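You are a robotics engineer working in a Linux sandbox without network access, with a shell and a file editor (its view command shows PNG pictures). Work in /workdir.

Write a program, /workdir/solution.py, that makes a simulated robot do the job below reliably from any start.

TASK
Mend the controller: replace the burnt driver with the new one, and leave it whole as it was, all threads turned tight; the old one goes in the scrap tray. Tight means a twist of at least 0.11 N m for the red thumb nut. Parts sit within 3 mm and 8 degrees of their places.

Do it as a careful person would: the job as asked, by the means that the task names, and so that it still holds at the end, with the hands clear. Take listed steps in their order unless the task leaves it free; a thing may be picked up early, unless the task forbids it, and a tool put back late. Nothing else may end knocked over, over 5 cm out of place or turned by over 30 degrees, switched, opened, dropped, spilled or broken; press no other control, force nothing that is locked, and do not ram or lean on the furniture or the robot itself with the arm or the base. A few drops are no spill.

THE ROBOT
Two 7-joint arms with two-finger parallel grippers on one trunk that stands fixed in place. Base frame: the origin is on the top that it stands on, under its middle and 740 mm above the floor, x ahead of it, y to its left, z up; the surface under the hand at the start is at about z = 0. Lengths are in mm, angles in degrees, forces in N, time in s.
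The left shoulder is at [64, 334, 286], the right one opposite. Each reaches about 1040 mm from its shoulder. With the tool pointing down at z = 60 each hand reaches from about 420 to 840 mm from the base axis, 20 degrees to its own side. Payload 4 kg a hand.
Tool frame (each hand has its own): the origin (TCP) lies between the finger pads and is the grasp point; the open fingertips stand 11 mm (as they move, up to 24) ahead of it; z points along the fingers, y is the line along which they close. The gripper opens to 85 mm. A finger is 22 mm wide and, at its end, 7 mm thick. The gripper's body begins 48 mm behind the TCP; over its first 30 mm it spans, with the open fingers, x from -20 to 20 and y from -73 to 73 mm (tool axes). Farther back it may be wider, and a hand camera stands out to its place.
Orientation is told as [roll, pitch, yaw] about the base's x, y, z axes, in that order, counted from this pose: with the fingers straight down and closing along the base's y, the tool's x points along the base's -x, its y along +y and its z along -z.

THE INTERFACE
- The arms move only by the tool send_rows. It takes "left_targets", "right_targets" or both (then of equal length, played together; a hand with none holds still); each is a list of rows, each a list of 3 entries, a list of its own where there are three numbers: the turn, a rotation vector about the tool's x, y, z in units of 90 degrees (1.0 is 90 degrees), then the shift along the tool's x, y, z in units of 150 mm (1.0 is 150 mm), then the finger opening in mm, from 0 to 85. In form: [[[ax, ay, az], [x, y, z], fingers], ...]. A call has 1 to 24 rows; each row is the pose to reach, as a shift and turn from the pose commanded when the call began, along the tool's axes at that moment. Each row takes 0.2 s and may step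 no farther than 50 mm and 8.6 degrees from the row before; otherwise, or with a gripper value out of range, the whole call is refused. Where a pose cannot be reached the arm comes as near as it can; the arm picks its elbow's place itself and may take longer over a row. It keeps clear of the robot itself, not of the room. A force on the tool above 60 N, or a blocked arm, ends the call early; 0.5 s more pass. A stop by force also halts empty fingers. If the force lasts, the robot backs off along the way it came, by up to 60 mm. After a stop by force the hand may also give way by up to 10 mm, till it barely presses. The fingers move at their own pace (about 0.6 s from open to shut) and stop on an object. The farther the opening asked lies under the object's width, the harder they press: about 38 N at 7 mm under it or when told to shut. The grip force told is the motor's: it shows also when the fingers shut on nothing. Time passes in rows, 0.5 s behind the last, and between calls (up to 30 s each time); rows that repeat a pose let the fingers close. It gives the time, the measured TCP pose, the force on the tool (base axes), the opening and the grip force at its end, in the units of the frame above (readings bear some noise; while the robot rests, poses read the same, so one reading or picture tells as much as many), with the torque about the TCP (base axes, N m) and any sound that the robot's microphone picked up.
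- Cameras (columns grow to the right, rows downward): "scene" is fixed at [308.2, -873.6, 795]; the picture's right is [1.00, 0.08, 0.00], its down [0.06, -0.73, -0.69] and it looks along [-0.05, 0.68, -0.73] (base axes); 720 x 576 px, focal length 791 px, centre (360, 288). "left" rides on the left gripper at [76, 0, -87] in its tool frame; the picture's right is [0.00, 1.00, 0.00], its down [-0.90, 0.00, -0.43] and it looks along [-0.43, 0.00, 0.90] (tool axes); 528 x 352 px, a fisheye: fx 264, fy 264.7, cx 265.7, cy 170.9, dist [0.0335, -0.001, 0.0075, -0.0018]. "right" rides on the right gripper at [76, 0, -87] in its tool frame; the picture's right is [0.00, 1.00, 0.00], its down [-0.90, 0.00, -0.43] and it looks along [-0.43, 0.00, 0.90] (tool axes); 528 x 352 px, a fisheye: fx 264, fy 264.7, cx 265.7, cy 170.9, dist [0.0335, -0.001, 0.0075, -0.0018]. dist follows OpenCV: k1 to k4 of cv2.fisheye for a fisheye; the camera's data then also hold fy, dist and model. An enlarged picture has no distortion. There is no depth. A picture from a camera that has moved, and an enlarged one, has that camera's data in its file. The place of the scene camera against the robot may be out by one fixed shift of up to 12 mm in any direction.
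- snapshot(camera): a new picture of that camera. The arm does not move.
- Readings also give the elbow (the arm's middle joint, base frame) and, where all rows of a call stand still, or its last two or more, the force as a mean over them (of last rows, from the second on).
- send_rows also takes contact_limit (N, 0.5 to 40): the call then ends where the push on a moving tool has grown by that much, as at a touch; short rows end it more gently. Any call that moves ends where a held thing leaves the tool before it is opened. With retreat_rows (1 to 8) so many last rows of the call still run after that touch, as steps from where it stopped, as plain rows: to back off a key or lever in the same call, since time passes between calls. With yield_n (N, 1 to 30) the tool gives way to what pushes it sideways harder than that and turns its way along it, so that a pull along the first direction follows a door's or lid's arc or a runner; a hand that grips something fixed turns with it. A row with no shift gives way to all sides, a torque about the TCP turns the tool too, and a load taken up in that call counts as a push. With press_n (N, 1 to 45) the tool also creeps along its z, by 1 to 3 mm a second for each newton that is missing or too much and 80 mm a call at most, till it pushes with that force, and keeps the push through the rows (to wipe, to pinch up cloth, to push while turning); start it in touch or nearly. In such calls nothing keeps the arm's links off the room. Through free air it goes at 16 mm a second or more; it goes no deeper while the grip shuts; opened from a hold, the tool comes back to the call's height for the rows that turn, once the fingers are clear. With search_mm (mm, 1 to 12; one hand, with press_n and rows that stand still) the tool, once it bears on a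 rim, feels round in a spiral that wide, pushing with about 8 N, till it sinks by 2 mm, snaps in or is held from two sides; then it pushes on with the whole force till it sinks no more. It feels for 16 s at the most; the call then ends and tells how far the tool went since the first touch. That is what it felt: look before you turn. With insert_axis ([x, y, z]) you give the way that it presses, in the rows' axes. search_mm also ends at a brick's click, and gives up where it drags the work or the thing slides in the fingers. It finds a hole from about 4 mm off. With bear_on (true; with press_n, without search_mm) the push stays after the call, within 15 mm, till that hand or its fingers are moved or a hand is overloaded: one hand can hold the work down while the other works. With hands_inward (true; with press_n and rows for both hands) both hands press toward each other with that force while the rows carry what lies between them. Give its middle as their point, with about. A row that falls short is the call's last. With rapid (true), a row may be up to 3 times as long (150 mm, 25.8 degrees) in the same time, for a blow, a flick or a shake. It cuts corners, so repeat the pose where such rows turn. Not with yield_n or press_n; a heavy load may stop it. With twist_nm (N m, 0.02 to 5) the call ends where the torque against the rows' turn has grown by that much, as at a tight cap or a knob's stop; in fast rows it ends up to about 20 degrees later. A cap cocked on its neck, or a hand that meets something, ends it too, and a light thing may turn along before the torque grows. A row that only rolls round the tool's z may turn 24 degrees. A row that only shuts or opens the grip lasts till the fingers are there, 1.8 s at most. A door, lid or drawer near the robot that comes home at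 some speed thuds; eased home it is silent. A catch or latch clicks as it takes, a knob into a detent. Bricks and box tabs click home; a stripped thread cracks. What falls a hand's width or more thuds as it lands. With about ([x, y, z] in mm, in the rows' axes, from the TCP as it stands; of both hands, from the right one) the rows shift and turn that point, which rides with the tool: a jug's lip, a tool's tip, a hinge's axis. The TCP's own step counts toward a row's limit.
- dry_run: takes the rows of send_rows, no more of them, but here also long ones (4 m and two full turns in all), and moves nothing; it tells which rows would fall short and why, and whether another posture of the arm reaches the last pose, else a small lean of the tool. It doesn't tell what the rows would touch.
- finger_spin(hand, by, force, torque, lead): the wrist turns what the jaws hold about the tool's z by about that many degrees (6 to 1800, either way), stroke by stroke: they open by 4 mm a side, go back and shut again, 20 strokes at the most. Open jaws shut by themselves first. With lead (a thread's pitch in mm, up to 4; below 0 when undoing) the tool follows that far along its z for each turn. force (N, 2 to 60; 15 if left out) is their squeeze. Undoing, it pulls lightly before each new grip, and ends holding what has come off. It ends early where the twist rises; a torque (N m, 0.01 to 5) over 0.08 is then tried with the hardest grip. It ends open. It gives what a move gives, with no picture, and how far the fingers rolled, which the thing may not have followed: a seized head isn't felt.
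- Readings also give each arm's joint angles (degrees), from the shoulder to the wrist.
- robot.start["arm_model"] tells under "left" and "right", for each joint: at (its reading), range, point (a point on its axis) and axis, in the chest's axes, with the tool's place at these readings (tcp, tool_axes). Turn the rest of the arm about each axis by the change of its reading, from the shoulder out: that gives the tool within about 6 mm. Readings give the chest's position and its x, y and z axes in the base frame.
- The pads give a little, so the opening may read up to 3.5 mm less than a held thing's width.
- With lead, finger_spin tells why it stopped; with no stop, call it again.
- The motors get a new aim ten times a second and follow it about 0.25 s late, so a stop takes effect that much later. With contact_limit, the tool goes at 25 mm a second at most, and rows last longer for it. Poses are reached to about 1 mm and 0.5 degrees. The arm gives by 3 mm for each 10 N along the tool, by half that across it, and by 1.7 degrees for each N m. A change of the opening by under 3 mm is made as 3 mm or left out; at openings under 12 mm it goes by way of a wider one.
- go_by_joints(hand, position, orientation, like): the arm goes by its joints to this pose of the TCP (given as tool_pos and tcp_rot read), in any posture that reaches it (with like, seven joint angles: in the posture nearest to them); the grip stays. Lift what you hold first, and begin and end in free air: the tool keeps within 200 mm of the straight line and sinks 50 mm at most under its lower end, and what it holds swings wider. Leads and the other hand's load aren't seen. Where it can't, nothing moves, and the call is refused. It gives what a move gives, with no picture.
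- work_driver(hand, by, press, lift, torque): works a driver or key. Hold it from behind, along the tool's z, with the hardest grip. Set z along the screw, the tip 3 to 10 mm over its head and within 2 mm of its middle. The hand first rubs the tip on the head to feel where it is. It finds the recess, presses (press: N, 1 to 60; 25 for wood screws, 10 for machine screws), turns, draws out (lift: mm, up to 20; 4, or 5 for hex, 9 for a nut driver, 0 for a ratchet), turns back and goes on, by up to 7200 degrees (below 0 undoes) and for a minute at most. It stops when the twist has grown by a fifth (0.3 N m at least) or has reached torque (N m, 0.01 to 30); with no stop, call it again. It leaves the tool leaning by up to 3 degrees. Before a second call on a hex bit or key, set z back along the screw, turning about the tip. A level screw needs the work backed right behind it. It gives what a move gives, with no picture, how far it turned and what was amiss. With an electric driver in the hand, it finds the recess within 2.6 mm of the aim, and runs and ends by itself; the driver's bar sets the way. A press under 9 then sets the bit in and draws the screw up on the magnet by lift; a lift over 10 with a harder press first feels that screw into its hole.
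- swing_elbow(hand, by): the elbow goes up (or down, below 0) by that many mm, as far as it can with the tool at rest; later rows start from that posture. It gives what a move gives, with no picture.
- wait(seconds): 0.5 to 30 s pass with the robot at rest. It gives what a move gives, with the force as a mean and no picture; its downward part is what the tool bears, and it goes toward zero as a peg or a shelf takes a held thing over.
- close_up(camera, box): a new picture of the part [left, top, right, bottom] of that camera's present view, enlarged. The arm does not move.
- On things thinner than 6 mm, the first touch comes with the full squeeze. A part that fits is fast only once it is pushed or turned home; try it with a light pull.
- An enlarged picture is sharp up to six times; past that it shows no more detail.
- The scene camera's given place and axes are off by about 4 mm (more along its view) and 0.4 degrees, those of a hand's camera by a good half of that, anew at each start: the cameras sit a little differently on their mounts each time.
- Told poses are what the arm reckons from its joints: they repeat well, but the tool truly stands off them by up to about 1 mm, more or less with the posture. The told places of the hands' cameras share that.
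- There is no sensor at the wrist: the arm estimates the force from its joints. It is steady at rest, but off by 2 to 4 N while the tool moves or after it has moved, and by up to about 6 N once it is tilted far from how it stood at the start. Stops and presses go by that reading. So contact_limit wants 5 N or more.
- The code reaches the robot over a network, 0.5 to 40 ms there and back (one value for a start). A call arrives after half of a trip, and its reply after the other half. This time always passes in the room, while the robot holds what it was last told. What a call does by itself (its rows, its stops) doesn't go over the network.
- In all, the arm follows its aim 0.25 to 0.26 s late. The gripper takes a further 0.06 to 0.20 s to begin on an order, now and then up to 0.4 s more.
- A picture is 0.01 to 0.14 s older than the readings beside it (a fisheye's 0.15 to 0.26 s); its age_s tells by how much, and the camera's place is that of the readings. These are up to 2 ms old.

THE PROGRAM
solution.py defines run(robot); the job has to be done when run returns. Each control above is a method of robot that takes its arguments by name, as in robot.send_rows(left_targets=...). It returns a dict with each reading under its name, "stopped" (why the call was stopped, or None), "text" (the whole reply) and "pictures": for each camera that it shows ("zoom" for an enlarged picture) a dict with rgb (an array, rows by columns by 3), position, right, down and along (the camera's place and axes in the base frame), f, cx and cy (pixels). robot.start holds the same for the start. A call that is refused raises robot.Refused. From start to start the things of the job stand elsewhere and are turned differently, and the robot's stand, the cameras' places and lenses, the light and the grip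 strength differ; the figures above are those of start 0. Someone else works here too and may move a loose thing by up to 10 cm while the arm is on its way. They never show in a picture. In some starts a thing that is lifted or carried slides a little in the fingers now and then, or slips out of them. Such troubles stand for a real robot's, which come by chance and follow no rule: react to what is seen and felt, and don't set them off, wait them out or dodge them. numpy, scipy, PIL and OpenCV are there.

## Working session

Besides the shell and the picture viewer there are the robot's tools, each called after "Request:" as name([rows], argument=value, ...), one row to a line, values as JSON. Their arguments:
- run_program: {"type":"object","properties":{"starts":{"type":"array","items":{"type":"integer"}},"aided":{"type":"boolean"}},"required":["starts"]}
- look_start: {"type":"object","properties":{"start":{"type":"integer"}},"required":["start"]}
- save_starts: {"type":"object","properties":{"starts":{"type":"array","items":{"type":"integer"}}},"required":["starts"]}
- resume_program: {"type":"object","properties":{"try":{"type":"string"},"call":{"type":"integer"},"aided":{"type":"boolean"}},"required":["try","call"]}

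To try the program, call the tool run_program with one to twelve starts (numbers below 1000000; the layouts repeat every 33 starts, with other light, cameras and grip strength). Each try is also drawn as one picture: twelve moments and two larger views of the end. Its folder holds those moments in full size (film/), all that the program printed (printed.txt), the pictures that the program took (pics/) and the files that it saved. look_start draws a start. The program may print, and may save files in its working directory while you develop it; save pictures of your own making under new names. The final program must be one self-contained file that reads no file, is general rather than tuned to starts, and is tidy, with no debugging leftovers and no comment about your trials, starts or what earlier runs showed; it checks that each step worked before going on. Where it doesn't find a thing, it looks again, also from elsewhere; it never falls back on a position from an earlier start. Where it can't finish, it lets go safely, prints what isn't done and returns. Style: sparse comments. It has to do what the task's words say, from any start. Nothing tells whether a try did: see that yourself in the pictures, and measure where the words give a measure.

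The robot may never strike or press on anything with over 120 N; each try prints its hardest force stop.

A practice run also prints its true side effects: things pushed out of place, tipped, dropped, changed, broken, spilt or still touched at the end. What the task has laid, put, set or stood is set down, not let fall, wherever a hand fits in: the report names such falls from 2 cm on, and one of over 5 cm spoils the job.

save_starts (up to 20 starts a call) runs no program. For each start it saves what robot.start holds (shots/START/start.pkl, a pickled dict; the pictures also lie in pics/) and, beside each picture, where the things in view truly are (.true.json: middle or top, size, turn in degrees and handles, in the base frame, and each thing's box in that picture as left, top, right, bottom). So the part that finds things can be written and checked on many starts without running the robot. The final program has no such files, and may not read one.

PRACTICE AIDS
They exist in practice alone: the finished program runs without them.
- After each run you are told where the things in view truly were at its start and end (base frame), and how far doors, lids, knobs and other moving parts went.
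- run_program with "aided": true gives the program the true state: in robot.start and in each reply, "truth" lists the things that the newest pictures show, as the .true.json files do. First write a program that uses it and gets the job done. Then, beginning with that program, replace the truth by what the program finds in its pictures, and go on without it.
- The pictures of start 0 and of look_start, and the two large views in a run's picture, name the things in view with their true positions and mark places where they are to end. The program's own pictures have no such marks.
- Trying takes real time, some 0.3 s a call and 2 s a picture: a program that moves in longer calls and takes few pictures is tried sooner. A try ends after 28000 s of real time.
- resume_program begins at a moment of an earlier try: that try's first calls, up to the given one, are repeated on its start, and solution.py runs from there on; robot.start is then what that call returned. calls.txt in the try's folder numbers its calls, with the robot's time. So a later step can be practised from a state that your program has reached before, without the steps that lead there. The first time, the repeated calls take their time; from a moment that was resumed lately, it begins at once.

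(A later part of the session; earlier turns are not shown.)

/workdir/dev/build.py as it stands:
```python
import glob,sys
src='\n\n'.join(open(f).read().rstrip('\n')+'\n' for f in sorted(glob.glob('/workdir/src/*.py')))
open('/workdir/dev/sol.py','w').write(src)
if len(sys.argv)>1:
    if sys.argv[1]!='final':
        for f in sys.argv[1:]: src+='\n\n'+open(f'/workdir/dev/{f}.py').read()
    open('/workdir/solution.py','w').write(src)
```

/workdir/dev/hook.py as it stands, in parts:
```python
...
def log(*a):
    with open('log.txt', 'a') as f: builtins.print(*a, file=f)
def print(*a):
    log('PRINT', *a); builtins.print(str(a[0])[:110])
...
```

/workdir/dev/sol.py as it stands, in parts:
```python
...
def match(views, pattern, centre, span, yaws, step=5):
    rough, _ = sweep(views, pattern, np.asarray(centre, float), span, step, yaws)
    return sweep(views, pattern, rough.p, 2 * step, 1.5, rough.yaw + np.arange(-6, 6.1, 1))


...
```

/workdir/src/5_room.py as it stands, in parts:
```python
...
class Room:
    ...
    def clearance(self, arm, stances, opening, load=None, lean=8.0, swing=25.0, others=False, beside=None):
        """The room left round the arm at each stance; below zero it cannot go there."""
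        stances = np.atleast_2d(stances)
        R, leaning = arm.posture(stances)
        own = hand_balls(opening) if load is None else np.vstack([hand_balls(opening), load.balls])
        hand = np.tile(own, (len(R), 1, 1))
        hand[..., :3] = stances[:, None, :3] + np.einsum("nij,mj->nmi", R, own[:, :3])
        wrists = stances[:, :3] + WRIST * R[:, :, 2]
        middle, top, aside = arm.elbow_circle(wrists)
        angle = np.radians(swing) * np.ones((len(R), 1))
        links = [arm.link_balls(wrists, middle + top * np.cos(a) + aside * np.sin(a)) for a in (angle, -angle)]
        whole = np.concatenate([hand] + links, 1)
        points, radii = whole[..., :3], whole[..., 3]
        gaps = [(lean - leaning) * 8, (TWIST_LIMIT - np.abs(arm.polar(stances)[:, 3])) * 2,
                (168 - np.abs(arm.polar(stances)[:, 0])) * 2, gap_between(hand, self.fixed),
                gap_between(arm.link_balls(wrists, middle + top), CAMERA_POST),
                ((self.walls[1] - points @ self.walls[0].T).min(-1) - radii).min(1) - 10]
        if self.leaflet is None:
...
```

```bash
        score = np.minimum(away, 380) + 8 * np.minimum(room, 30) - 0.7 * np.abs(polars[:, 0] - now[0])
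        score[0] += 30 if now[2] > REST_HEIGHT - 20 else -np.inf
        if score.argmax():
            self.travel(arm, stances[score.argmax()])

    def use(self, arm):
        for other in self.arms:
            if other is not arm:
                self.rest(other)
        if not arm.calibrated and not arm.load and arm.frame.p[2] > TRAVEL_HEIGHT - 15:
            self.calibrate(arm)

    def effort(self, arm, stances):
        """About how many seconds it takes to get there."""
        change = np.abs(arm.polar(stances) - arm.polar(arm.stance))
        others_low = any(other.frame.p[2] < REST_HEIGHT - 20 for other in self.arms if other is not arm)
        return change[:, 0] / 30 + change[:, 3] / 25 + length(change[:, 1:3]) / 180 + 6 * others_low

    def scout(self, points):
        """Takes a hand's camera to where it sees most of these points."""
        points = points[::len(points) // 80 + 1]
        choices = []
        for arm in [arm for arm in self.arms if arm.load] or self.arms:
            stances, shares = self.room.lookouts(arm, points)
            if len(stances):
                scores = shares - 0.012 * self.effort(arm, stances)
                choices.append((scores.max(), arm, stances[scores.argmax()]))
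        if not choices:
            raise Trouble("no hand can get a view there")
        _, arm, stance = max(choices, key=lambda choice: choice[0])
        self.use(arm)
        self.travel(arm, stance)
        return self.hand_view(arm)

    def locate(self, thing, arm=None):
        """Looks for a thing round its last place, then from elsewhere, then all over the table."""
        room = self.room
        room.seen[:] = False
        views = ([self.hand_view(arm)] if arm else []) + [self.scene_view()]
        centre = (thing.frame or self.controller.frame or level(200, 0)).p * (1, 1, 0)
        for span in (150, 150, 300, 300, 450, 450, 600, 600) if thing.frame else (350, 350, 450, 450, 600, 600):
            if found := self.spot(thing, views, span + 100 if thing.frame else 750):
                thing.frame = found
                return
            near = length(room.cells - centre) < span
            unseen = [cell for cell in room.cells[near & ~room.seen][::5] if room.on_table(cell, 20)]
            views = [self.scout(np.vstack(unseen + [room.cells[near][::60]]))]
        raise Trouble(f"the {thing.name} is nowhere to be seen")

    def rate(self, arm, thing, stances):
        """The room for working at these stances, coming from above."""
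        beside = thing if stances[:, 2].max() < 30 else None
        low = self.room.clearance(arm, stances, thing.opening, thing, lean=2.5, beside=beside)
        high = np.column_stack([stances[:, :2], np.full(len(stances), TRAVEL_HEIGHT), stances[:, 3:]])
        room = np.minimum(low, self.room.clearance(arm, high, thing.opening, thing))
        for failed in arm.failed:
            room -= 30 * ((length(stances[:, :2] - failed[:2]) < 20) & (np.abs(wrap(stances[:, 3] - failed[3])) < 40))
        return room

    def grips(self, thing, pitches=(0,), yaws=None):
        x, y, z = thing.handle
        return np.array([(x, y, z + 0.13 * abs(pitch), yaw, pitch)
                         for yaw in yaws or thing.grip_yaws for pitch in pitches])

    def onward(self, arm, thing, grips, goals):
        """For each grip, the most room that it leaves at any of the goals for this arm."""
        if goals is None:
            return np.full(len(grips), np.inf)
        if arm not in goals:
            return np.full(len(grips), -np.inf)
        return np.array([self.rate(arm, thing, holding_stances(goals[arm], grip)).max() for grip in grips])

    def choose_grip(self, thing, goals):
        """An arm and a grip for the thing, and whether they also serve at its goal."""
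        loose = thing.frame.p[2] < 8
        yaws = range(0, 360, 90) if loose and isinstance(thing, Driver) else None
        leaning = self.grips(thing, range(-24, 25, 3) if loose else range(-6, 7, 2), yaws)
        for grips, ends in ((self.grips(thing), goals), (leaning, None)):
            stances = holding_stances(place_of(thing.frame), grips)
            choices = []
            for arm in self.arms:
                room = np.minimum(self.rate(arm, thing, stances), self.onward(arm, thing, grips, ends))
                scores = np.minimum(room, 18) - self.effort(arm, stances) - 0.8 * np.abs(grips[:, 4])
                choices += [(score, arm, grip) for score, grip, gap in zip(scores, grips, room) if gap > 0]
            if choices:
                return *max(choices, key=lambda choice: choice[0])[1:], ends is goals
        raise Trouble(f"neither hand can get at the {thing.name}")

    def hover(self, arm, stance, order=None, height=HOVER):
        self.use(arm)
        try:
            self.travel(arm, stance + (0, 0, height, 0, 0), order)
        except Trouble:
            arm.failed.append(stance)
            raise

    def approach(self, thing, choose):
        """Brings an open hand over the thing, until it is seen to be right under it."""
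        for _ in range(7):
            arm, grip, *more = choose()
            self.hover(arm, holding_stances(place_of(thing.frame), grip)[0], thing.opening)
            expected = thing.frame
            if not self.measure(thing, arm):
                self.find_again(thing, arm)
            elif apart(thing.frame, expected) < 6 and abs(wrap(thing.frame.yaw - expected.yaw)) < 8:
                return arm, grip, *more
        raise Trouble(f"the {thing.name} cannot be made out")

    def find_again(self, thing, arm):
        """A part that is still on the controller has moved with it."""
        carrier = self.controller if thing.frame.p[2] > 8 else thing
        on_carrier = carrier.frame.inverse() @ thing.frame
        self.travel(arm, np.r_[arm.stance[:2], max(arm.stance[2], 150), arm.stance[3:]])
        self.locate(carrier, arm)
        thing.frame = carrier.frame @ on_carrier

    def go_down_to(self, arm, thing, grip):
        target = arm.frame_at(holding_stances(place_of(thing.frame), grip)[0])
        arm.line(target.shifted((thing.size[2] - grip[2] + 9) * UP))
        if arm.line(target, 4, contact_limit=9) and arm.frame.p[2] > target.p[2] + 2:
            arm.rise(HOVER)
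            raise Trouble(f"the fingers met something beside the {thing.name}")

    def grasp(self, arm, thing):
        arm.fingers(thing.squeeze)
        if not arm.grips(thing):
            arm.fingers(thing.opening)
            arm.rise(HOVER)
            raise Trouble(f"the fingers missed the {thing.name}")
        arm.load, thing.held = thing, arm.frame.inverse() @ thing.frame

    def check_hold(self, arm):
        thing = arm.load
        if thing and not arm.grips(thing):
            fallen = arm.frame @ thing.held
            thing.frame, thing.held, arm.load = level(*fallen.p[:2], 0, fallen.yaw), None, None
            raise Trouble(f"the {thing.name} slipped out")

    def fetch(self, thing, goals):
        """Gets the thing into a hand that can take it to one of the goals, by way of the table if need be."""
        for _ in range(4):
            arm, grip, serves = self.approach(thing, lambda: self.choose_grip(thing, goals))
            self.go_down_to(arm, thing, grip)
            self.grasp(arm, thing)
            self.lift(arm)
            if serves:
                return arm
            self.put_aside(arm, goals)
        raise Trouble(f"the {thing.name} cannot be brought to its place")

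    def lift(self, arm):
        thing = arm.load
        if thing.frame.p[2] > 8 and arm.rise(24, 3, contact_limit=30) and arm.grips(thing):
            self.let_go(arm, thing.frame)
            raise Trouble(f"the {thing.name} does not come loose")
        self.check_hold(arm)

    def put_aside(self, arm, goals=None):
        """Sets the load down on bare table; with goals, so that a hand can take it on to them."""
        thing = arm.load
        self.scene_view()
        points, spare = self.room.bare_spots(thing.size.max() / 2 + (10 if thing is self.hood else 28), thing)
        cost = length(points - self.controller.frame.p) / 15 - np.minimum(spare, 25) / 2.5
        nearest = np.argsort(cost)[:500]
        if not len(nearest):
            raise Trouble(f"there is no room for the {thing.name}")
        places, cost = turned_places(points[nearest], 20), np.repeat(cost[nearest], 18)
        stances = holding_stances(places, stance_of(thing.held.inverse()))
        room = self.rate(arm, thing, stances)
        if goals is not None:
            grips = self.grips(thing)
            takers = [self.rate(other, thing, holding_stances(places, grip)) for other in self.arms
                      for grip in grips[self.onward(other, thing, grips, goals) > 0][::len(grips) // 4 or 1]]
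            room = np.minimum(room, np.max(takers or [0 * room], 0))
        if room.max() <= 0:
            raise Trouble(f"there is no room for the {thing.name}")
        best = np.where(room > 0, np.minimum(room, 20) - cost - self.effort(arm, stances), -np.inf).argmax()
        self.set_down(arm, level(*places[best]))

    def holding_at(self, arm, frame):
        """The hand's stance that puts its load at this frame."""
        return stance_of(frame @ arm.load.held.inverse())

    def lower(self, arm, frame, start=12.0, force=6.0, beyond=4.0):
        """Eases the load down to a frame until it bears; gives how far above that it stopped."""
        target = arm.frame_at(self.holding_at(arm, frame))
        arm.line(target.shifted(start * UP))
        self.check_hold(arm)
        arm.line(target.shifted(-beyond * UP), 1.5, contact_limit=force)
        self.check_hold(arm)
        return arm.measured().p[2] - target.p[2]

    def set_down(self, arm, frame):
        self.hover(arm, self.holding_at(arm, frame), height=12)
        self.lower(arm, frame)
        self.let_go(arm, frame)

    def let_go(self, arm, frame):
        thing = arm.load
        arm.fingers(thing.opening)
        thing.frame, thing.held, arm.load = frame, None, None
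        arm.rise(HOVER, 18)
        arm.settle()
E
cat > src/8_job.py <<'E'
STROKE_ROW = 22.5
STROKE_OPENING, TIGHTENING_GRIP = 29, 13.5


class Job(Hands):
    """The steps of the repair. Each looks at how things stand, so it can be tried again."""

    def __init__(self, robot):
        super().__init__(robot)
        self.socket_x = None
        self.hood_seat = level(0, 0, HOOD_SEAT)

    def survey(self):
        for arm in self.arms:
            arm.line(arm.frame_at(np.r_[arm.stance[:2], max(arm.stance[2], REST_HEIGHT), arm.stance[3], 0]))
            arm.settle()
        room = self.room
        views = [self.hand_view(arm) for arm in self.arms]
        scene = self.scene_view()
        for _ in range(4):
            leaflet, score = match(views + [scene], LEAFLET_PATTERN, (150, 0, 0), 700, range(0, 360, 4), 8)
            if score > 0.4:
                room.leaflet = leaflet
                break
            views.append(self.scout(room.cells[~room.table & (length(room.cells - (150, 0, 0)) < 450)]))
        room.place_walls()
        wanted = (self.controller, self.tray, self.spare)
        for thing in wanted:
            thing.frame = self.spot(thing, views + [scene], 750)
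        for thing in wanted:
            if thing.frame is None:
                self.locate(thing)
        self.refine_survey(scene)
        for nut in self.nuts:
            nut.frame = self.nut_seat(nut)

    def refine_survey(self, scene):
        """A hand's camera is better placed than the scene's, and tells by how much that one is out."""
        room, controller = self.room, self.controller
        view = self.scout(controller.frame(lattice((-110, 0, 110), (-110, 0, 110), 0)))
        near, far = (self.spot(controller, [one], 60) for one in (view, scene))
        controller.frame = near or controller.frame
        if near and far and apart(near, far) < 30:
            self.scene_shift += near.p - far.p
            scene.camera = scene.camera.shifted(near.p - far.p)
        if room.leaflet:
            yaws = room.leaflet.yaw + np.arange(-4, 5, 2)
            room.leaflet, _ = match([view, scene], LEAFLET_PATTERN, room.leaflet.p, 40, yaws)

    def nut_seat(self, nut):
        return self.controller.frame @ level(nut.stud_x, 0, NUT_SEAT)

    def socket(self):
        return self.controller.frame @ level(self.socket_x, 0, DRIVER_SEAT)

    def stroke_room(self, arm, nut, seat):
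        """The middle yaw and the half angle of the longest stroke that the arm can make, and its worth."""
        toward = bearing(seat.p - arm.shoulder) + 180
        for half in (90, 67.5, 45, 33, 22.5):
            swept = np.linspace(-half, half, 9)
            yaws = toward + np.arange(half - 150, 151 - half, 10)
            room = []
            for yaw in yaws:
                stances = holding_stances([(*seat.p, yaw + turn) for turn in swept], (*nut.handle, 0, 0))
                turning = self.room.clearance(arm, stances, STROKE_OPENING, lean=2.5, swing=0.8 * np.abs(swept) + 10)
                room.append(min(turning.min(), self.rate(arm, nut, stances[4:5])[0]))
            scores = np.minimum(room, 18) - np.abs(yaws - toward) / 20 - 100 * (np.array(room) < 2)
            if scores.max() > -50:
                return yaws[scores.argmax()], half, half / 3 + scores.max()
        return toward, 0, -np.inf

    def choose_stroke(self, nut, seat):
        choices = []
        for arm in self.arms:
            yaw, half, worth = self.stroke_room(arm, nut, seat)
            grip = np.array([*nut.handle, yaw - seat.yaw, 0])
            cramped = 8 * ramp(length(seat.p[:2] - arm.shoulder[:2]), 330, 230)
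            effort = self.effort(arm, holding_stances(place_of(seat), grip))[0]
            choices.append((worth - cramped - effort / 2, arm, grip, half))
        worth, *choice = max(choices, key=lambda choice: choice[0])
        if np.isinf(worth):
            raise Trouble("neither hand has room to turn a thumb nut")
        return choice

    def stroke(self, arm, axis, half, rise, squeeze, **options):
        """Lets go of a nut, turns back, grips it and turns it from -half to half while it rises."""
        def sweep_to(begin, end, z_begin, z_end):
            n = int(max(np.ceil(abs(end - begin) / STROKE_ROW - 0.05), 1))
            steps = np.linspace((z_begin, begin), (z_end, end), n + 1)[1:]
            return [axis @ level(0, 0, z, turn) for z, turn in steps]

        now = axis.inverse() @ arm.frame
        back = sweep_to(now.yaw, -half, now.p[2], 0)
        forth = sweep_to(-half, half, 0, rise)
        frames = [arm.frame] + back + [back[-1]] * 2
        orders = [STROKE_OPENING] * (len(frames) - 1) + [squeeze]
        if options:
            return arm.send(frames, orders) or arm.send(forth, **options)
        return arm.send(frames + forth, orders + [squeeze] * len(forth))

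    def centred(self, arm, nut, axis, z):
        """Opens the fingers and gives the axis for the next strokes, where the nut is seen to be."""
        arm.fingers(STROKE_OPENING)
        arm.settle(0.3)
        nut.frame = level(*axis.p[:2], z, nut.frame.yaw)
        if not self.measure(nut, arm, doubt=6) or apart(nut.frame, axis) > 6:
            arm.rise(HOVER)
            raise Trouble("a thumb nut is no longer between the fingers")
        return Frame(nut.frame(nut.handle), spin(wrap(axis.yaw - arm.frame.yaw) * arm.frame.R[:, 2]) @ arm.frame.R)

    def unscrew(self, nut):
        if nut.frame.p[2] < 8:
            return
        nut.frame = level(*self.nut_seat(nut).p[:2], nut.frame.p[2])
        arm, grip, half = self.approach(nut, lambda: self.choose_stroke(nut, nut.frame))
        self.go_down_to(arm, nut, grip)
        axis, height, turns = arm.frame, nut.frame.p[2] - NUT_SEAT, half / 180
        for count in range(1, int(13 / turns)):
            rise = np.clip(THREAD_LENGTH + 0.3 - height, 0, THREAD_PITCH * turns)
            self.stroke(arm, axis, half, rise, TIGHTENING_GRIP if count < 3 else nut.squeeze)
            height += THREAD_PITCH * turns
            axis, nut.frame = axis.shifted(rise * UP), nut.frame.shifted(rise * UP)
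            if height > THREAD_LENGTH + 0.3 and arm.grips(nut):
                gripped = arm.frame
                if not arm.rise(12, 1.5, contact_limit=7) and arm.grips(nut):
                    arm.load, nut.held = nut, Frame(-np.array(nut.handle))
                    return self.put_aside(arm)
                arm.fingers(STROKE_OPENING)
                arm.line(gripped)
            if count * turns % 1.5 < turns or not arm.grips(nut):
                axis = self.centred(arm, nut, axis, nut.frame.p[2])
        arm.fingers(nut.opening)
        raise Trouble("a thumb nut does not come off")

    def take_off_hood(self):
        controller, hood = self.controller, self.hood
        if controller.pattern is not OPEN_PATTERN:
            controller.pattern, hood.frame = HOODED_PATTERN, controller.frame @ self.hood_seat
            arm, grip, _ = self.approach(hood, lambda: self.choose_grip(hood, None))
            controller.frame = hood.frame @ self.hood_seat.inverse()
            self.go_down_to(arm, hood, grip)
            self.grasp(arm, hood)
            self.lift(arm)
            controller.pattern = OPEN_PATTERN
            self.put_aside(arm)

    def look_at_controller(self, arm=None, yaw=None):
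        """Measures the controller from above; a hand that holds the hood looks past it."""
        controller = self.controller
        for attempt in range(5):
            choices = []
            for one in [arm] if arm else self.arms:
                offsets = [(35, -115), (35, 115)] if one.load is self.hood else [(45, 0)]
                for offset in offsets:
                    stances = holding_stances(turned_places(controller.frame.p), (*offset, TRAVEL_HEIGHT, 0, 0))
                    room = self.room.clearance(one, stances, 85, one.load, lean=5)
                    cost = self.effort(one, stances) + self.room.random.random(len(stances)) * 3 * attempt
                    cost += 0 if yaw is None else np.abs(wrap(stances[:, 3] - yaw)) / 12
                    choices += zip(np.minimum(room, 15) - cost, [one] * len(stances), stances)
            _, one, stance = max(choices, key=lambda choice: choice[0])
            self.use(one)
            self.travel(one, stance, None if one.load else 85)
            if self.socket_x is None:
                self.find_front(one)
            if self.measure(controller, one):
                return one
            self.locate(controller, one)
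        raise Trouble("the controller cannot be made out")

    def find_front(self, arm):
        """Only the open controller shows which way round it stands."""
        controller = self.controller
        found = self.spot(controller, [self.hand_view(arm)], 150)
        if found and abs(wrap(found.yaw - controller.frame.yaw)) > 90:
            self.hood_seat = level(0, 0, 0, 180) @ self.hood_seat
            for nut in self.nuts:
                nut.stud_x = -nut.stud_x
        controller.frame = found or controller.frame

    def find_burnt(self):
        arm = self.look_at_controller()
        sinks = [self.controller.frame(lattice(x + np.linspace(-6, 6, 9), (-2, 2.5, 7), 40)) for x in SOCKETS_X]
        view = arm.picture(np.vstack(sinks), border=30)
        purple = np.array([votes([view], "purple", sink).mean() for sink in sinks])
        if np.sort(purple)[1] - purple.min() < 0.5:
            raise Trouble("no driver looks burnt")
        self.socket_x = SOCKETS_X[purple.argmin()]

    def tray_goals(self):
        return dict.fromkeys(self.arms, turned_places(self.tray.frame(lattice((-20, 0, 20), 0, 4)), 30))

    def pull_burnt(self):
        burnt, controller = self.burnt, self.controller
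        for _ in range(5):
            burnt.frame = self.socket()
            arm, grip, _ = self.choose_grip(burnt, self.tray_goals())
            self.hover(arm, holding_stances(place_of(burnt.frame), grip)[0], burnt.opening)
            if not self.measure(controller, arm, doubt=-15):
                self.locate(controller, arm)
            elif apart(self.socket(), burnt.frame) < 6:
                burnt.frame = self.socket()
                self.go_down_to(arm, burnt, grip)
                self.grasp(arm, burnt)
                self.lift(arm)
                controller.filled.remove(self.socket_x)
                return arm
        raise Trouble("the controller cannot be made out")

    def scrap_burnt(self):
        burnt = self.burnt
        arm = self.pull_burnt() if self.socket_x in self.controller.filled else self.fetch(burnt, self.tray_goals())
        for _ in range(6):
            places = self.tray_goals()[arm]
            stances = holding_stances(places, stance_of(burnt.held.inverse()))
            room = self.rate(arm, burnt, stances)
            if room.max() <= 0:
                self.put_aside(arm, self.tray_goals())
                arm = self.fetch(burnt, self.tray_goals())
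                continue
            best = (np.minimum(room, 15) - self.effort(arm, stances) - 100 * (room <= 0)).argmax()
            self.hover(arm, stances[best], height=TRAVEL_HEIGHT - stances[best, 2])
            expected = self.tray.frame
            self.locate(self.tray, arm)
            if apart(self.tray.frame, expected) < 10:
                return self.set_down(arm, level(*places[best]).shifted(self.tray.frame.p - expected.p))
        raise Trouble("the scrap tray cannot be reached")

    def fit_spare(self):
        spare, controller = self.spare, self.controller
        arm = self.fetch(spare, dict.fromkeys(self.arms, place_of(self.socket())))
        for _ in range(5):
            expected = self.socket()
            self.hover(arm, self.holding_at(arm, expected), height=50)
            if not self.measure(controller, arm, doubt=-15):
                self.locate(controller, arm)
            elif apart(self.socket(), expected) < 6:
                break
        self.measure_held(arm)
        arm.line(arm.frame_at(self.holding_at(arm, self.socket())).shifted(26 * UP))
        arm.rise(-16, 5, contact_limit=8)
        self.measure_held(arm)
        self.measure(controller, arm, doubt=-25)
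        short = self.lower(arm, self.socket(), start=9, force=27, beyond=18)
        if short > 2.5:
            arm.rise(30)
            self.put_aside(arm)
            raise Trouble("the new driver does not go in")
        controller.filled.append(self.socket_x)
        self.let_go(arm, self.socket())
        self.measure(controller, arm, doubt=-15)

    def put_on_hood(self):
        hood, controller = self.hood, self.controller
        arm = self.fetch(hood, dict.fromkeys(self.arms, place_of(controller.frame @ self.hood_seat)))
        self.look_at_controller(arm, self.holding_at(arm, controller.frame @ self.hood_seat)[3])
        seat = controller.frame @ self.hood_seat
        self.hover(arm, self.holding_at(arm, seat), height=60)
        self.measure_held(arm)
        arm.line(arm.frame_at(self.holding_at(arm, seat)).shifted(55 * UP))
        arm.rise(-38, 5, contact_limit=7)
        short = self.lower(arm, seat, start=17, force=8)
        if short > 2.5:
            arm.rise(60)
            self.put_aside(arm)
            raise Trouble("the hood does not go on")
        controller.pattern = HOODED_PATTERN
        self.let_go(arm, seat)

    def screw_on(self, nut):
        controller = self.controller
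        arm, grip, half = self.choose_stroke(nut, self.nut_seat(nut))
        self.fetch(nut, {arm: turned_places(self.nut_seat(nut).p)})
        for _ in range(5):
            expected = self.nut_seat(nut)
            yaw, half, _ = self.stroke_room(arm, nut, expected)
            self.hover(arm, np.r_[expected(nut.handle), yaw, 0])
            if not self.measure(controller, arm, doubt=0):
                self.locate(controller, arm)
            elif apart(self.nut_seat(nut), expected) < 6:
                break
        self.measure_held(arm)
        start = level(*self.nut_seat(nut).p + THREAD_LENGTH * UP, yaw)
        nut.held = Frame(nut.held.p)
        short = self.lower(arm, start, start=9)
        if short > 2.5:
            arm.rise(30)
            self.put_aside(arm)
            raise Trouble("a thumb nut does not go over its stud")
        nut.frame, nut.held, arm.load = start, None, None
        axis, turns = Frame(start(nut.handle), arm.frame.R), half / 180
        arm.send([axis @ level(0, 0, -1 - t * THREAD_PITCH / 360, -t) for t in np.linspace(0, half, 6)[1:]])
        stops = 0
        for count in range(1, int(9 / turns)):
            rise = -np.clip(nut.frame.p[2] - NUT_SEAT, 0, THREAD_PITCH * turns)
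            stops += bool(self.stroke(arm, axis, -half, rise, TIGHTENING_GRIP, twist_nm=0.25))
            axis, nut.frame = axis.shifted(rise * UP), nut.frame.shifted(rise * UP)
            if stops >= 3:
                break
            if count * turns % 1.5 < turns or stops:
                axis = self.centred(arm, nut, axis, nut.frame.p[2])
        arm.fingers(nut.opening)
        arm.rise(HOVER)

    def withdraw(self):
        for arm in sorted(self.arms, key=lambda arm: arm.frame.p[2]):
            self.rest(arm)

    def steps(self):
        first, second = self.nuts
        return [("find the parts", self.survey),
                ("take off the first thumb nut", lambda: self.unscrew(first)),
                ("take off the second thumb nut", lambda: self.unscrew(second)),
                ("take off the hood", self.take_off_hood),
                ("find the burnt driver", self.find_burnt),
                ("put the burnt driver in the scrap tray", self.scrap_burnt),
                ("fit the new driver", self.fit_spare),
                ("put the hood back", self.put_on_hood),
                ("tighten the second thumb nut", lambda: self.screw_on(second)),
                ("tighten the first thumb nut", lambda: self.screw_on(first)),
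                ("take the hands away", self.withdraw)]

    def attempt(self, name, step):
        for _ in range(3):
            try:
                step()
                return True
            except (Trouble, self.robot.Refused) as trouble:
                print(f"{name}: {trouble}")
        return False


def run(robot):
    job = Job(robot)
    steps = job.steps()
    while steps and job.attempt(*steps[0]):
        steps.pop(0)
    print("Not done: " + "; ".join(name for name, _ in steps) if steps else "The controller is mended.")
E
python3 - <<'E'
p='/workdir/src/4_arm.py'; s=open(p).read()
s=s.replace('''        self.calibrated = False
''','''        self.calibrated = False
        self.failed = []
''')
a=s.index('    def line(self'); b=s.index('    def rise(')
s=s[:a]+'''    def spaced(self, corners, step=42.0):
        """Frames, at most a row apart, from here through these."""
        frames = []
        for start, end in zip([self.frame] + corners, corners):
            shift, turn = end.p - start.p, rotvec_of(end.R @ start.R.T)
            n = int(np.ceil(max(length(shift) / step, length(turn) / 8.4, 1)))
            frames += [Frame(start.p + shift * t, spin(turn * t) @ start.R) for t in np.arange(1, n + 1) / n]
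        return frames

    def line(self, goal, step=30.0, order=None, **options):
        """Goes straight to a frame near by, in one call."""
        frames = self.spaced([goal], max(step, length(goal.p - self.frame.p) / 23.9))
        return self.send(frames, None if order is None else [order] * len(frames), **options)

'''+s[b:]
s=s.replace('''    def picture(self''','''    def grips(self, thing):
        return thing.squeeze + 1.5 < self.read("opening") < thing.squeeze + 10 and self.read("finger_force") > 5

    def picture(self''')
open(p,'w').write(s)
E
cat > dev/hook.py <<'E'
import pickle, traceback, builtins, time, os
_S = {'n': 0, 'truth': None, 'step': ''}
def log(*a):
    with open('log.txt', 'a') as f: builtins.print(*a, file=f)
def print(*a):
    log('PRINT', *a); builtins.print(str(a[0])[:110])
def _f(v, n=1): return ' '.join(f'{x:.{n}f}' for x in v)
def _fr(f): return 'None' if f is None else f'{_f(f.p)} y{f.yaw:.1f} t{f.tilt:.1f}'
_N = {'plotter controller': 'C', 'fan hood': 'H', 'driver': 'D', 'burnt driver': 'B', 'red thumb nut': 'N', 'scrap tray': 'T', 'leaflet': 'L'}
class Proxy:
    def __init__(s, r): s.r = r; s.start = r.start; s.Refused = r.Refused
    def __getattr__(s, name):
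        def call(**k):
            try: r = getattr(s.r, name)(**k)
            except s.r.Refused as e: log('REFUSED', name, e); raise
            _S['n'] += 1
            h = k.get('hand') or ('left' if 'left_targets' in k else 'right' if 'right_targets' in k else None)
            fs = [f.name for f in traceback.extract_stack()[:-1] if f.name not in ('call', 'send', 'line', 'w', '<lambda>')][-2:]
            if h:
                o = {a: b for a, b in k.items() if not a.endswith('targets') and a != 'hand'}
                extra = ' '.join(l for l in r['text'].split('\n') if not l.startswith(('left', 'right', 'chest', 'clock', 'stopped', 'truth')))[:150]
                log(f"#{_S['n']} t{r['clock']} {'/'.join(fs)} {h[0]}{len(k.get(h + '_targets', []))} {o or ''} p {_f(r[h + '_tool_pos'])} r {_f(r[h + '_tcp_rot'])} F {_f(r[h + '_wrist_force'])} Tz {r[h + '_wrist_torque'][2]} o{r[h + '_opening']} g{r[h + '_finger_force']} q {_f(r[h + '_joint angles'], 0)}", ('STOP ' + r['stopped'][:130]) if r['stopped'] else '', extra)
            else:
                _S['truth'] = r.get('truth')
                log(f"#{_S['n']} t{r.get('clock')} {'/'.join(fs)} {name} {k.get('camera')}", 'TRUE', ' | '.join(f"{_N[t['name']]} {_f(t['centre'], 0)} y{t['yaw']:.0f} t{t['tilt']}" for t in r.get('truth') or [] if 'centre' in t and t['name'] in _N))
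            return r
        return call
def _wrap(cls, name, after):
    old = getattr(cls, name)
    def w(*a, **k):
        r = old(*a, **k); after(r, *a); return r
    setattr(cls, name, w)
def _keep(v):
    if not hasattr(v, 'n'): v.n = _S['n']; v.truth = _S['truth']
def _dump(v, **k):
    os.makedirs('v', exist_ok=True)
    d = dict(v.__dict__); d['colours'] = None; d['clear'] = cv2.imencode('.png', v.clear.astype(np.uint8))[1]; d['rgb'] = cv2.imencode('.png', v.rgb)[1]; d['camera'] = (v.camera.p, v.camera.R)
    pickle.dump((d, k), open(f'v/{v.n:04d}_{k["kind"]}.pkl', 'wb'))
_wrap(View, '__init__', lambda r, v, *a: (_keep(v), _S.update(view=v)))
_fit = fit
def fit(view, parts, guess, *a, **k):
    r = _fit(view, parts, guess, *a, **k); view.best = max(getattr(view, 'best', 0), r[1]); return r
_match = match
def match(views, pattern, *a, **k):
    r = _match(views, pattern, *a, **k); log('   match', [n for n, p in globals().items() if p is pattern][0], _fr(r[0]), f'{r[1]:.2f}'); return r
_pr = lambda f: None if f is None else (f.p, f.R)
def _meas(r, s, t, arm, *a):
    v = _S['view']; log('   MEASURE', t.name, r, _fr(t.frame), f'share {v.best:.2f}')
    _dump(v, kind=t.name.split()[0] + ('open' if t.pattern is OPEN_PATTERN else ''), frame=_pr(t.frame), hand=_pr(arm.frame), side=arm.side, ok=r, filled=list(s.controller.filled), step=_S['step'])
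def _held(r, s, arm, *a):
    v = _S['view']; t = arm.load; log('   HELD', t.name, r, _f(stance_of(t.held.inverse())), f'tilt {t.held.tilt:.1f} share {v.best:.2f}')
    _dump(v, kind='held' + t.name.split()[0], frame=_pr(arm.frame @ t.held), hand=_pr(arm.frame), side=arm.side, ok=r)
def _cal(r, s, arm):
    v = _S['view']; log('   CAL', arm.side, arm.calibrated, _f(arm.mount.p), f'{v.best:.2f}'); _dump(v, kind='cal', hand=_pr(arm.frame), opening=arm.read('opening'), mount=_pr(arm.mount), side=arm.side)
_wrap(Sight, 'measure', _meas); _wrap(Sight, 'measure_held', _held); _wrap(Sight, 'calibrate', _cal)
_wrap(Sight, 'scene_view', lambda v, *a: _dump(v, kind='scene')); _wrap(Sight, 'hand_view', lambda v, *a: _dump(v, kind='wide'))
_wrap(Sight, 'spot', lambda r, s, t, *a: t.pattern or log('   spot', t.name, _fr(r)))
_wrap(Hands, 'choose_grip', lambda r, s, t, *a: log('   grip', t.name, r[0].side, _f(r[1]), r[2]))
_wrap(Job, 'choose_stroke', lambda r, *a: log('   stroke', r[0].side, _f(r[1]), r[2]))
_wrap(Hands, 'lower', lambda r, *a: log(f'   lower short {r:.1f}'))
_att = Job.attempt
def _attempt(s, name, step):
    log('=====', name); _S['step'] = name
    rb = s.robot; s.robot = None
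    for a in s.arms: a.robot = None
    try: pickle.dump(_state(s), open(f'state_{_S["n"]}.pkl', 'wb'))
    finally:
        s.robot = rb
        for a in s.arms: a.robot = rb
    return _att(s, name, step)
def _state(s):
    import io
    class P(pickle.Pickler):
        def persistent_id(p, o):
            if isinstance(o, type) and globals().get(o.__name__) is o: return o.__name__
            if isinstance(o, list):
                for n in ('OPEN_PATTERN', 'CLOSED_PATTERN', 'HOODED_PATTERN'):
                    if globals()[n] is o: return n
    b = io.BytesIO(); P(b).dump(s); import zlib; return zlib.compress(b.getvalue(), 1)
Job.attempt = _attempt
_run = run
RESUME = None
def run(robot):
    try:
        if RESUME:
            import io, zlib
            class U(pickle.Unpickler):
                def persistent_load(p, n): return globals()[n]
            old = U(io.BytesIO(zlib.decompress(pickle.load(open(f'/workdir/runs/{RESUME[0]}/state_{RESUME[1]}.pkl', 'rb'))))).load(); _S['n'] = RESUME[1]
            def init(s, rb):
                s.__dict__.update(old.__dict__); s.robot = rb
                for a in s.arms: a.robot = rb
            Job.__init__ = init; st = Job.steps; Job.steps = lambda s: st(s)[RESUME[2]:RESUME[3]]
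        _run(Proxy(robot))
    except Exception: log(traceback.format_exc()); builtins.print('EXC', traceback.format_exc()[-250:])
E
python3 dev/build.py hook && python3 -c "import ast;ast.parse(open('/workdir/solution.py').read())"; wc -l dev/sol.py; df -h /workdir | tail -1; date
```

```text
1509 dev/sol.py
/dev/vda        252G  1.9G   80G   3% /
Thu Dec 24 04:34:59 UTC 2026
```

Request:
run_program(starts=[25], aided=true)

```text
start 25: the program ran to its end; ended at 7 s after 9 calls; force stops 0; side effects: none; picture: runs/014_start25/film.png
truly, at the start (base frame, mm): plotter controller middle [250.0, 198.0, 33.0], turned -135.0 degrees; fan hood middle [250.0, 198.0, 36.0], turned -135.0 degrees; driver middle [254.0, 32.0, 11.0], turned -14.0 degrees; red thumb nut middle [289.0, 238.0, 63.0], turned -135.0 degrees; red thumb nut middle [211.0, 158.0, 63.0], turned -135.0 degrees; scrap tray top [79.0, 130.0, 4.0], turned -33.0 degrees; leaflet middle [521.0, 45.0, 133.0], turned -90.0 degrees; spares holder middle [95.0, -65.0, 6.0], turned -90.0 degrees; scrap tray middle [79.0, 130.0, 14.0], turned -33.0 degrees
truly, at the end (base frame, mm): plotter controller middle [250.0, 198.0, 33.0], turned -135.0 degrees; fan hood middle [250.0, 198.0, 36.0], turned -135.0 degrees; driver middle [254.0, 32.0, 11.0], turned -14.0 degrees; red thumb nut middle [289.0, 238.0, 63.0], turned -135.0 degrees; red thumb nut middle [211.0, 158.0, 63.0], turned -135.0 degrees; scrap tray top [79.0, 130.0, 4.0], turned -33.0 degrees; scrap tray middle [79.0, 130.0, 14.0], turned -33.0 degrees; leaflet middle [521.0, 45.0, 133.0], turned -90.0 degrees; spares holder middle [95.0, -65.0, 6.0], turned -90.0 degrees
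EXC ce
    links = [arm.link_balls(wrists, middle + top * np.cos(a) + aside * np.sin(a)) for a in (angle, -angle)]
                                             ~~~~^~~~~~~~~~~
ValueError: operands could not be broadcast together with shapes (9,3) (9,9)
```

```bash
cd /workdir && sed -i 's/angle = np.radians(swing) \* np.ones((len(R), 1))/angle = np.radians(swing).reshape(-1, 1)/' src/5_room.py && python3 dev/build.py hook && cut -c1-220 runs/014_start25/log.txt | head -30; wc -l src/*
```

```text
===== find the parts
#1 t1.0 attempt/survey l2  p 367.9 571.9 390.0 r 0.1 -0.1 0.0 F 2.5 -0.1 -1.6 Tz -0.09 o85.3 g0.1 q -25 10 17 80 -3 90 -138  
#2 t2.1 attempt/survey r3  p 373.1 48.8 390.2 r 0.1 0.0 0.0 F -1.5 0.5 -0.7 Tz -0.02 o85.3 g0.1 q 50 25 -0 59 0 96 130  
#3 tNone hand_view/picture snapshot left TRUE C 250 198 33 y-135 t0 | H 250 198 36 y-135 t0 | D 254 32 11 y-14 t0 | N 289 238 63 y-135 t0 | N 211 158 63 y-135 t0 | L 521 45 133 y-90 t0
#4 tNone hand_view/picture snapshot right TRUE C 250 198 33 y-135 t0 | H 250 198 36 y-135 t0 | D 254 32 11 y-14 t0 | N 289 238 63 y-135 t0 | N 211 158 63 y-135 t0 | L 521 45 133 y-90 t0
#5 tNone survey/scene_view snapshot scene TRUE C 250 198 33 y-135 t0 | H 250 198 36 y-135 t0 | D 254 32 11 y-14 t0 | N 289 238 63 y-135 t0 | N 211 158 63 y-135 t0 | L 521 45 133 y-90 t0
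   match LEAFLET_PATTERN 516.5 44.5 0.0 y-90.0 t0.0 0.85
   match CLOSED_PATTERN 248.0 200.0 0.0 y46.0 t0.0 0.75
   match TRAY_PATTERN 76.5 133.5 0.0 y-37.0 t0.0 0.78
   spot new driver 253.2 36.7 0.0 y0.0 t0.0
#6 t4.9 calibrate/fingers r1  p 372.9 49.1 389.7 r 0.0 0.0 0.0 F -1.6 0.3 -0.1 Tz -0.04 o22.4 g0.0 q 50 25 -0 59 0 96 130  
#7 tNone calibrate/picture close_up right TRUE C 250 198 33 y-135 t0 | H 250 198 36 y-135 t0 | D 254 32 11 y-14 t0 | N 289 238 63 y-135 t0 | N 211 158 63 y-135 t0 | L 521 45 133 y-90 t0
   CAL right False -76.1 -1.3 106.2 0.81
#8 t6.9 travel/follow r7  p 231.2 183.8 320.8 r 0.0 -0.2 -28.9 F -1.2 -0.8 0.5 Tz 0.02 o22.4 g0.0 q 73 33 3 59 -2 88 81  
#9 tNone hand_view/picture snapshot right TRUE C 250 198 33 y-135 t0 | H 250 198 36 y-135 t0 | D 254 32 11 y-14 t0 | N 289 238 63 y-135 t0 | N 211 158 63 y-135 t0 | T 79 130 14 y-33 t0 | L 521 45 133 y-90 t0
   match CLOSED_PATTERN 248.0 203.0 0.0 y-136.0 t0.0 0.73
   match CLOSED_PATTERN 246.5 205.0 0.0 y-134.0 t0.0 0.90
   match LEAFLET_PATTERN 519.5 44.5 0.0 y-89.0 t0.0 0.76
===== take off the first thumb nut
Traceback (most recent call last):
  File "solution.py", line 1605, in run
    _run(Proxy(robot))
    ~~~~^^^^^^^^^^^^^^
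  File "solution.py", line 1507, in run
    while steps and job.attempt(*steps[0]):
                    ~~~~~~~~~~~^^^^^^^^^^^
  File "solution.py", line 1581, in _attempt
    return _att(s, name, step)
  File "solution.py", line 1497, in attempt
    step()
```

Request:
run_program(starts=[25], aided=true)

```text
start 25: the program ran to its end; ended at 296 s after 127 calls; force stops 0; side effects: none; picture: runs/015_start25/film.png
truly, at the start (base frame, mm): plotter controller middle [250.0, 198.0, 33.0], turned -135.0 degrees; fan hood middle [250.0, 198.0, 36.0], turned -135.0 degrees; driver middle [254.0, 32.0, 11.0], turned -14.0 degrees; red thumb nut middle [289.0, 238.0, 63.0], turned -135.0 degrees; red thumb nut middle [211.0, 158.0, 63.0], turned -135.0 degrees; scrap tray top [79.0, 130.0, 4.0], turned -33.0 degrees; leaflet middle [521.0, 45.0, 133.0], turned -90.0 degrees; spares holder middle [95.0, -65.0, 6.0], turned -90.0 degrees; scrap tray middle [79.0, 130.0, 14.0], turned -33.0 degrees
truly, at the end (base frame, mm): plotter controller middle [248.0, 200.0, 33.0], turned -135.0 degrees; fan hood middle [278.0, -88.0, 20.0], turned -160.0 degrees; driver middle [271.0, 222.0, 34.0], turned -135.0 degrees; driver middle [226.0, 177.0, 34.0], turned -135.0 degrees; driver middle [254.0, 32.0, 11.0], turned -14.0 degrees; red thumb nut middle [221.0, 344.0, 7.0], turned 18.0 degrees; red thumb nut middle [311.0, 108.0, 7.0], turned 40.0 degrees; burnt driver middle [252.0, 196.0, 39.0], turned -135.0 degrees; scrap tray top [79.0, 130.0, 4.0], turned -33.0 degrees; scrap tray middle [79.0, 130.0, 14.0], turned -33.0 degrees; leaflet middle [521.0, 45.0, 133.0], turned -90.0 degrees; spares holder middle [95.0, -65.0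, 6.0], turned -90.0 degrees
take off the first thumb nut: row 2 steps farther than a row can; nothing moved
take off the second thumb nut: row 2 steps farther than a row can; nothing moved
put the burnt driver in the scrap tray: there is no room for the burnt driver
put the burnt driver in the scrap tray: the burnt driver slipped out
put the burnt driver in the scrap tray: neither hand can get at the burnt driver
Not done: put the burnt driver in the scrap tray; fit the new driver; put the hood back; tighten the second th
```

```bash
cd /workdir && cat > dev/lg.py <<'E'
import sys,re,glob
# lg.py run from to [things] [-q]
a=sys.argv[1:]; d=glob.glob(f'/workdir/runs/*{a[0]}')[-1] if not a[0].startswith('runs') else a[0]
lo,hi=int(a[1]),int(a[2]); th=a[3] if len(a)>3 else ''; n=0
for l in open(d+'/log.txt'):
    l=l.rstrip(); m=re.match(r'#(\d+)',l)
    if m: n=int(m[1])
    if not lo<=n<=hi: continue
    if 'TRUE' in l:
        h,t=l.split('TRUE'); l=h.split()[0]+' '+' '.join(h.split()[-2:])+' '+'|'.join(x.strip() for x in t.split('|') if x.strip()[:1] in th and x.strip())
    if '-q' not in a: l=re.sub(r' q( -?\d+){7}','',l)
    l=re.sub(r"\{'(\w)\w+': ([\d.]+)\}",r'\1\2',l); l=l.replace('_PATTERN','').replace(' t0.0','').replace('  ',' ')
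    print(l[:200])
E
python3 dev/lg.py 015_start25 10 48 CN -q
```

```text
#10 t8.9 travel/follow l3 p 342.5 667.1 389.6 r 0.0 0.2 10.0 F 1.7 -0.8 0.1 Tz 0.0 o85.3 g0.0 q -35 18 23 71 -7 93 -134
#11 t9.7 calibrate/fingers r1 p 231.2 183.5 321.6 r -0.2 0.2 -28.8 F 0.2 -1.0 -1.0 Tz -0.01 o22.4 g0.1 q 73 33 4 59 -2 89 81
#12 close_up right C 250 198 33 y-135 t0|N 289 238 63 y-135 t0|N 211 158 63 y-135 t0
  CAL right False -76.1 -1.3 106.2 0.79
#13 t11.7 travel/follow r6 p 219.8 182.5 220.9 r 0.2 0.2 -71.1 F -0.5 0.9 0.7 Tz -0.1 o36.5 g0.1 q 80 34 13 75 -8 71 42
#14 t13.4 travel/follow r6 p 205.5 162.9 118.7 r 0.0 -0.2 -106.2 F -0.7 -0.1 1.0 Tz 0.09 o36.5 g0.0 q 85 39 19 88 -15 55 12
#15 close_up right C 250 198 33 y-135 t0|N 289 238 63 y-135 t0|N 211 158 63 y-135 t0
  spot thumb nut 210.8 159.8 56.0 y0.0
  MEASURE thumb nut True 210.8 160.1 56.0 y0.0 share 1.00
  stroke right 0.0 0.0 6.5 252.9 0.0 90
#16 t14.5 calibrate/fingers r1 p 205.1 162.8 118.4 r 0.0 -0.2 -106.2 F -0.9 -0.1 1.1 Tz 0.09 o22.4 g0.0 q 85 39 19 89 -15 55 12
#17 close_up right C 250 198 33 y-135 t0|N 289 238 63 y-135 t0|N 211 158 63 y-135 t0
  CAL right False -76.1 -1.3 106.2 0.81
#18 t15.8 hover/travel r1 p 210.7 160.7 118.6 r 0.1 0.3 -107.0 F -1.3 -0.3 0.4 Tz 0.05 o36.5 g0.0 q 85 39 19 89 -15 54 12
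#19 close_up right C 250 198 33 y-135 t0|N 289 238 63 y-135 t0|N 211 158 63 y-135 t0
  spot thumb nut 210.2 159.1 56.0 y0.0
  MEASURE thumb nut True 210.3 159.4 56.0 y0.0 share 1.00
#20 t16.6 unscrew/go_down_to r1 p 209.9 159.5 98.3 r 0.1 0.2 -107.0 F -1.0 1.5 0.6 Tz 0.13 o36.5 g0.0 q 85 41 20 90 -16 52 14
#21 t18.0 unscrew/go_down_to r4 c9 p 209.9 159.4 82.7 r 0.1 0.2 -107.0 F -1.5 0.6 1.7 Tz 0.08 o36.5 g0.1 q 85 42 19 91 -17 49 14
#22 t23.2 unscrew/stroke r15 p 210.9 158.7 82.9 r 0.1 -0.3 -17.4 F -2.6 -2.6 0.4 Tz -0.04 o20.8 g21.4 q 38 64 -71 89 62 73 44
#23 t30.3 unscrew/stroke r19 p 210.0 158.7 83.5 r 0.1 -0.2 -17.0 F -5.2 -3.2 0.8 Tz -0.03 o20.8 g21.0 q 38 64 -71 89 63 74 44
#24 t37.3 unscrew/stroke r19 p 209.9 158.7 83.8 r 0.2 -0.1 -16.9 F -4.7 -5.0 0.0 Tz 0.02 o20.8 g14.0 q 38 64 -72 89 63 74 44
#25 t39.5 centred/fingers r1 p 210.0 158.6 83.9 r 0.3 0.1 -16.7 F -2.6 0.7 -0.2 Tz 0.09 o28.9 g0.0 q 38 64 -71 90 63 73 44
#26 close_up right C 250 198 33 y-135 t0|N 289 238 63 y-135 t0|N 210 159 64 y42 t0
  spot thumb nut 209.2 158.9 57.2 y0.0
  MEASURE thumb nut True 208.8 159.0 57.2 y0.0 share 1.00
#27 t46.0 unscrew/stroke r19 p 209.6 159.6 84.1 r 0.3 0.1 -17.1 F -1.6 -2.6 -0.1 Tz -0.03 o20.8 g13.5 q 38 64 -71 89 63 73 44
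#28 t52.5 unscrew/stroke r19 p 209.1 158.6 84.7 r 0.0 -0.2 -17.1 F -2.1 -2.3 0.6 Tz -0.08 o20.8 g14.1 q 39 64 -71 89 62 74 44
#29 t59.0 unscrew/stroke r19 p 209.1 158.9 84.6 r 0.3 0.0 -17.1 F -1.9 -5.1 -0.5 Tz -0.04 o20.8 g13.6 q 38 64 -71 90 62 73 44
#30 t60.4 centred/fingers r1 p 209.5 159.4 84.9 r 0.6 0.1 -17.2 F -0.4 2.0 0.2 Tz -0.06 o28.9 g0.1 q 38 64 -71 90 63 73 43
#31 close_up right C 249 198 33 y-136 t0|N 289 238 63 y-136 t0|N 209 159 65 y-139 t0
  spot thumb nut 206.8 158.2 58.4 y0.0
  MEASURE thumb nut True 206.4 158.4 58.4 y0.0 share 1.00
REFUSED send_rows row 2 steps farther than a row can; nothing moved
PRINT take off the first thumb nut: row 2 steps farther than a row can; nothing moved
  stroke right 0.0 0.0 6.5 253.6 0.0 90
#32 t62.7 travel/follow r8 p 207.3 161.2 130.2 r -0.2 -0.2 -58.4 F -1.5 1.5 0.2 Tz -0.04 o35.9 g0.1 q 40 56 -66 86 52 73 9
#33 t65.0 follow/raise_elbow r0 b250 p 207.2 161.1 130.3 r -0.2 -0.1 -58.3 F -1.8 1.2 1.2 Tz -0.02 o35.9 g0.1 q 60 40 -21 87 16 57 36
#34 t67.1 travel/follow r8 p 204.2 163.5 120.4 r -0.1 0.1 -106.7 F -1.0 1.7 0.1 Tz -0.04 o35.9 g0.1 q 68 39 -9 88 7 54 -6
#35 close_up right C 249 198 33 y-136 t0|N 289 238 63 y-136 t0|N 209 159 65 y-139 t0
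  spot thumb nut 208.9 160.6 58.4 y0.0
  MEASURE thumb nut True 208.9 160.9 58.4 y0.0 share 1.00
#36 t67.9 unscrew/go_down_to r1 p 208.9 160.2 100.4 r -0.1 0.0 -106.6 F -1.4 1.3 0.3 Tz 0.01 o35.9 g0.0 q 68 40 -9 89 7 51 -6
#37 t69.2 unscrew/go_down_to r4 c9 p 209.0 160.8 84.9 r 0.0 0.1 -106.6 F -0.6 0.7 1.1 Tz -0.02 o35.9 g0.0 q 68 42 -9 90 8 49 -6
#38 t74.2 unscrew/stroke r15 p 208.2 159.6 85.4 r -0.3 -0.1 -15.9 F -4.0 -5.2 -0.9 Tz -0.07 o20.8 g20.8 q 39 64 -72 89 62 74 45
#39 t81.4 unscrew/stroke r19 p 208.0 159.7 85.9 r 0.0 -0.3 -16.0 F -3.4 -4.8 1.3 Tz 0.14 o20.8 g21.1 q 39 64 -72 89 63 74 44
#40 t88.6 unscrew/stroke r19 p 207.6 160.3 85.6 r -0.1 0.1 -16.2 F -5.5 -1.9 0.7 Tz 0.03 o20.8 g14.5 q 39 64 -72 89 63 74 44
#41 t90.4 centred/fingers r1 p 207.7 160.3 85.6 r 0.0 0.2 -16.4 F -1.1 0.5 1.0 Tz 0.0 o28.9 g0.0 q 38 64 -72 89 62 74 44
#42 close_up right C 248 199 33 y-136 t0|N 289 238 63 y-136 t0|N 208 160 66 y43 t0
  spot thumb nut 208.1 160.1 59.6 y0.0
  MEASURE thumb nut True 207.7 160.2 59.6 y0.0 share 1.00
#43 t96.5 unscrew/stroke r19 p 208.6 158.9 86.8 r -0.2 0.0 -16.1 F -4.2 -3.6 -0.3 Tz -0.05 o20.8 g13.6 q 38 64 -72 89 62 74 45
#44 t103.5 unscrew/stroke r19 p 208.4 159.1 87.4 r 0.0 -0.3 -16.1 F -2.1 -5.6 0.6 Tz -0.08 o20.8 g14.3 q 39 64 -72 89 63 75 44
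#45 t110.7 unscrew/stroke r19 p 208.2 159.3 87.8 r 0.0 -0.2 -16.2 F -2.3 -4.9 0.7 Tz -0.1 o20.8 g13.5 q 39 64 -72 89 63 75 44
#46 t113.0 centred/fingers r1 p 208.2 159.2 87.8 r 0.2 0.0 -16.0 F -0.8 0.4 0.5 Tz -0.08 o28.9 g0.1 q 38 64 -72 89 63 74 45
#47 close_up right C 248 198 33 y-136 t0|N 288 237 63 y-136 t0|N 208 159 68 y-137 t0
  spot thumb nut 206.5 159.6 60.8 y0.0
  MEASURE thumb nut True 206.1 159.7 60.8 y0.0 share 1.00
#48 t119.0 unscrew/stroke r19 p 209.0 159.5 89.3 r -0.1 -0.1 -16.3 F -0.7 -3.8 -0.8 Tz -0.13 o20.8 g13.2 q 38 64 -72 89 62 75 45
```

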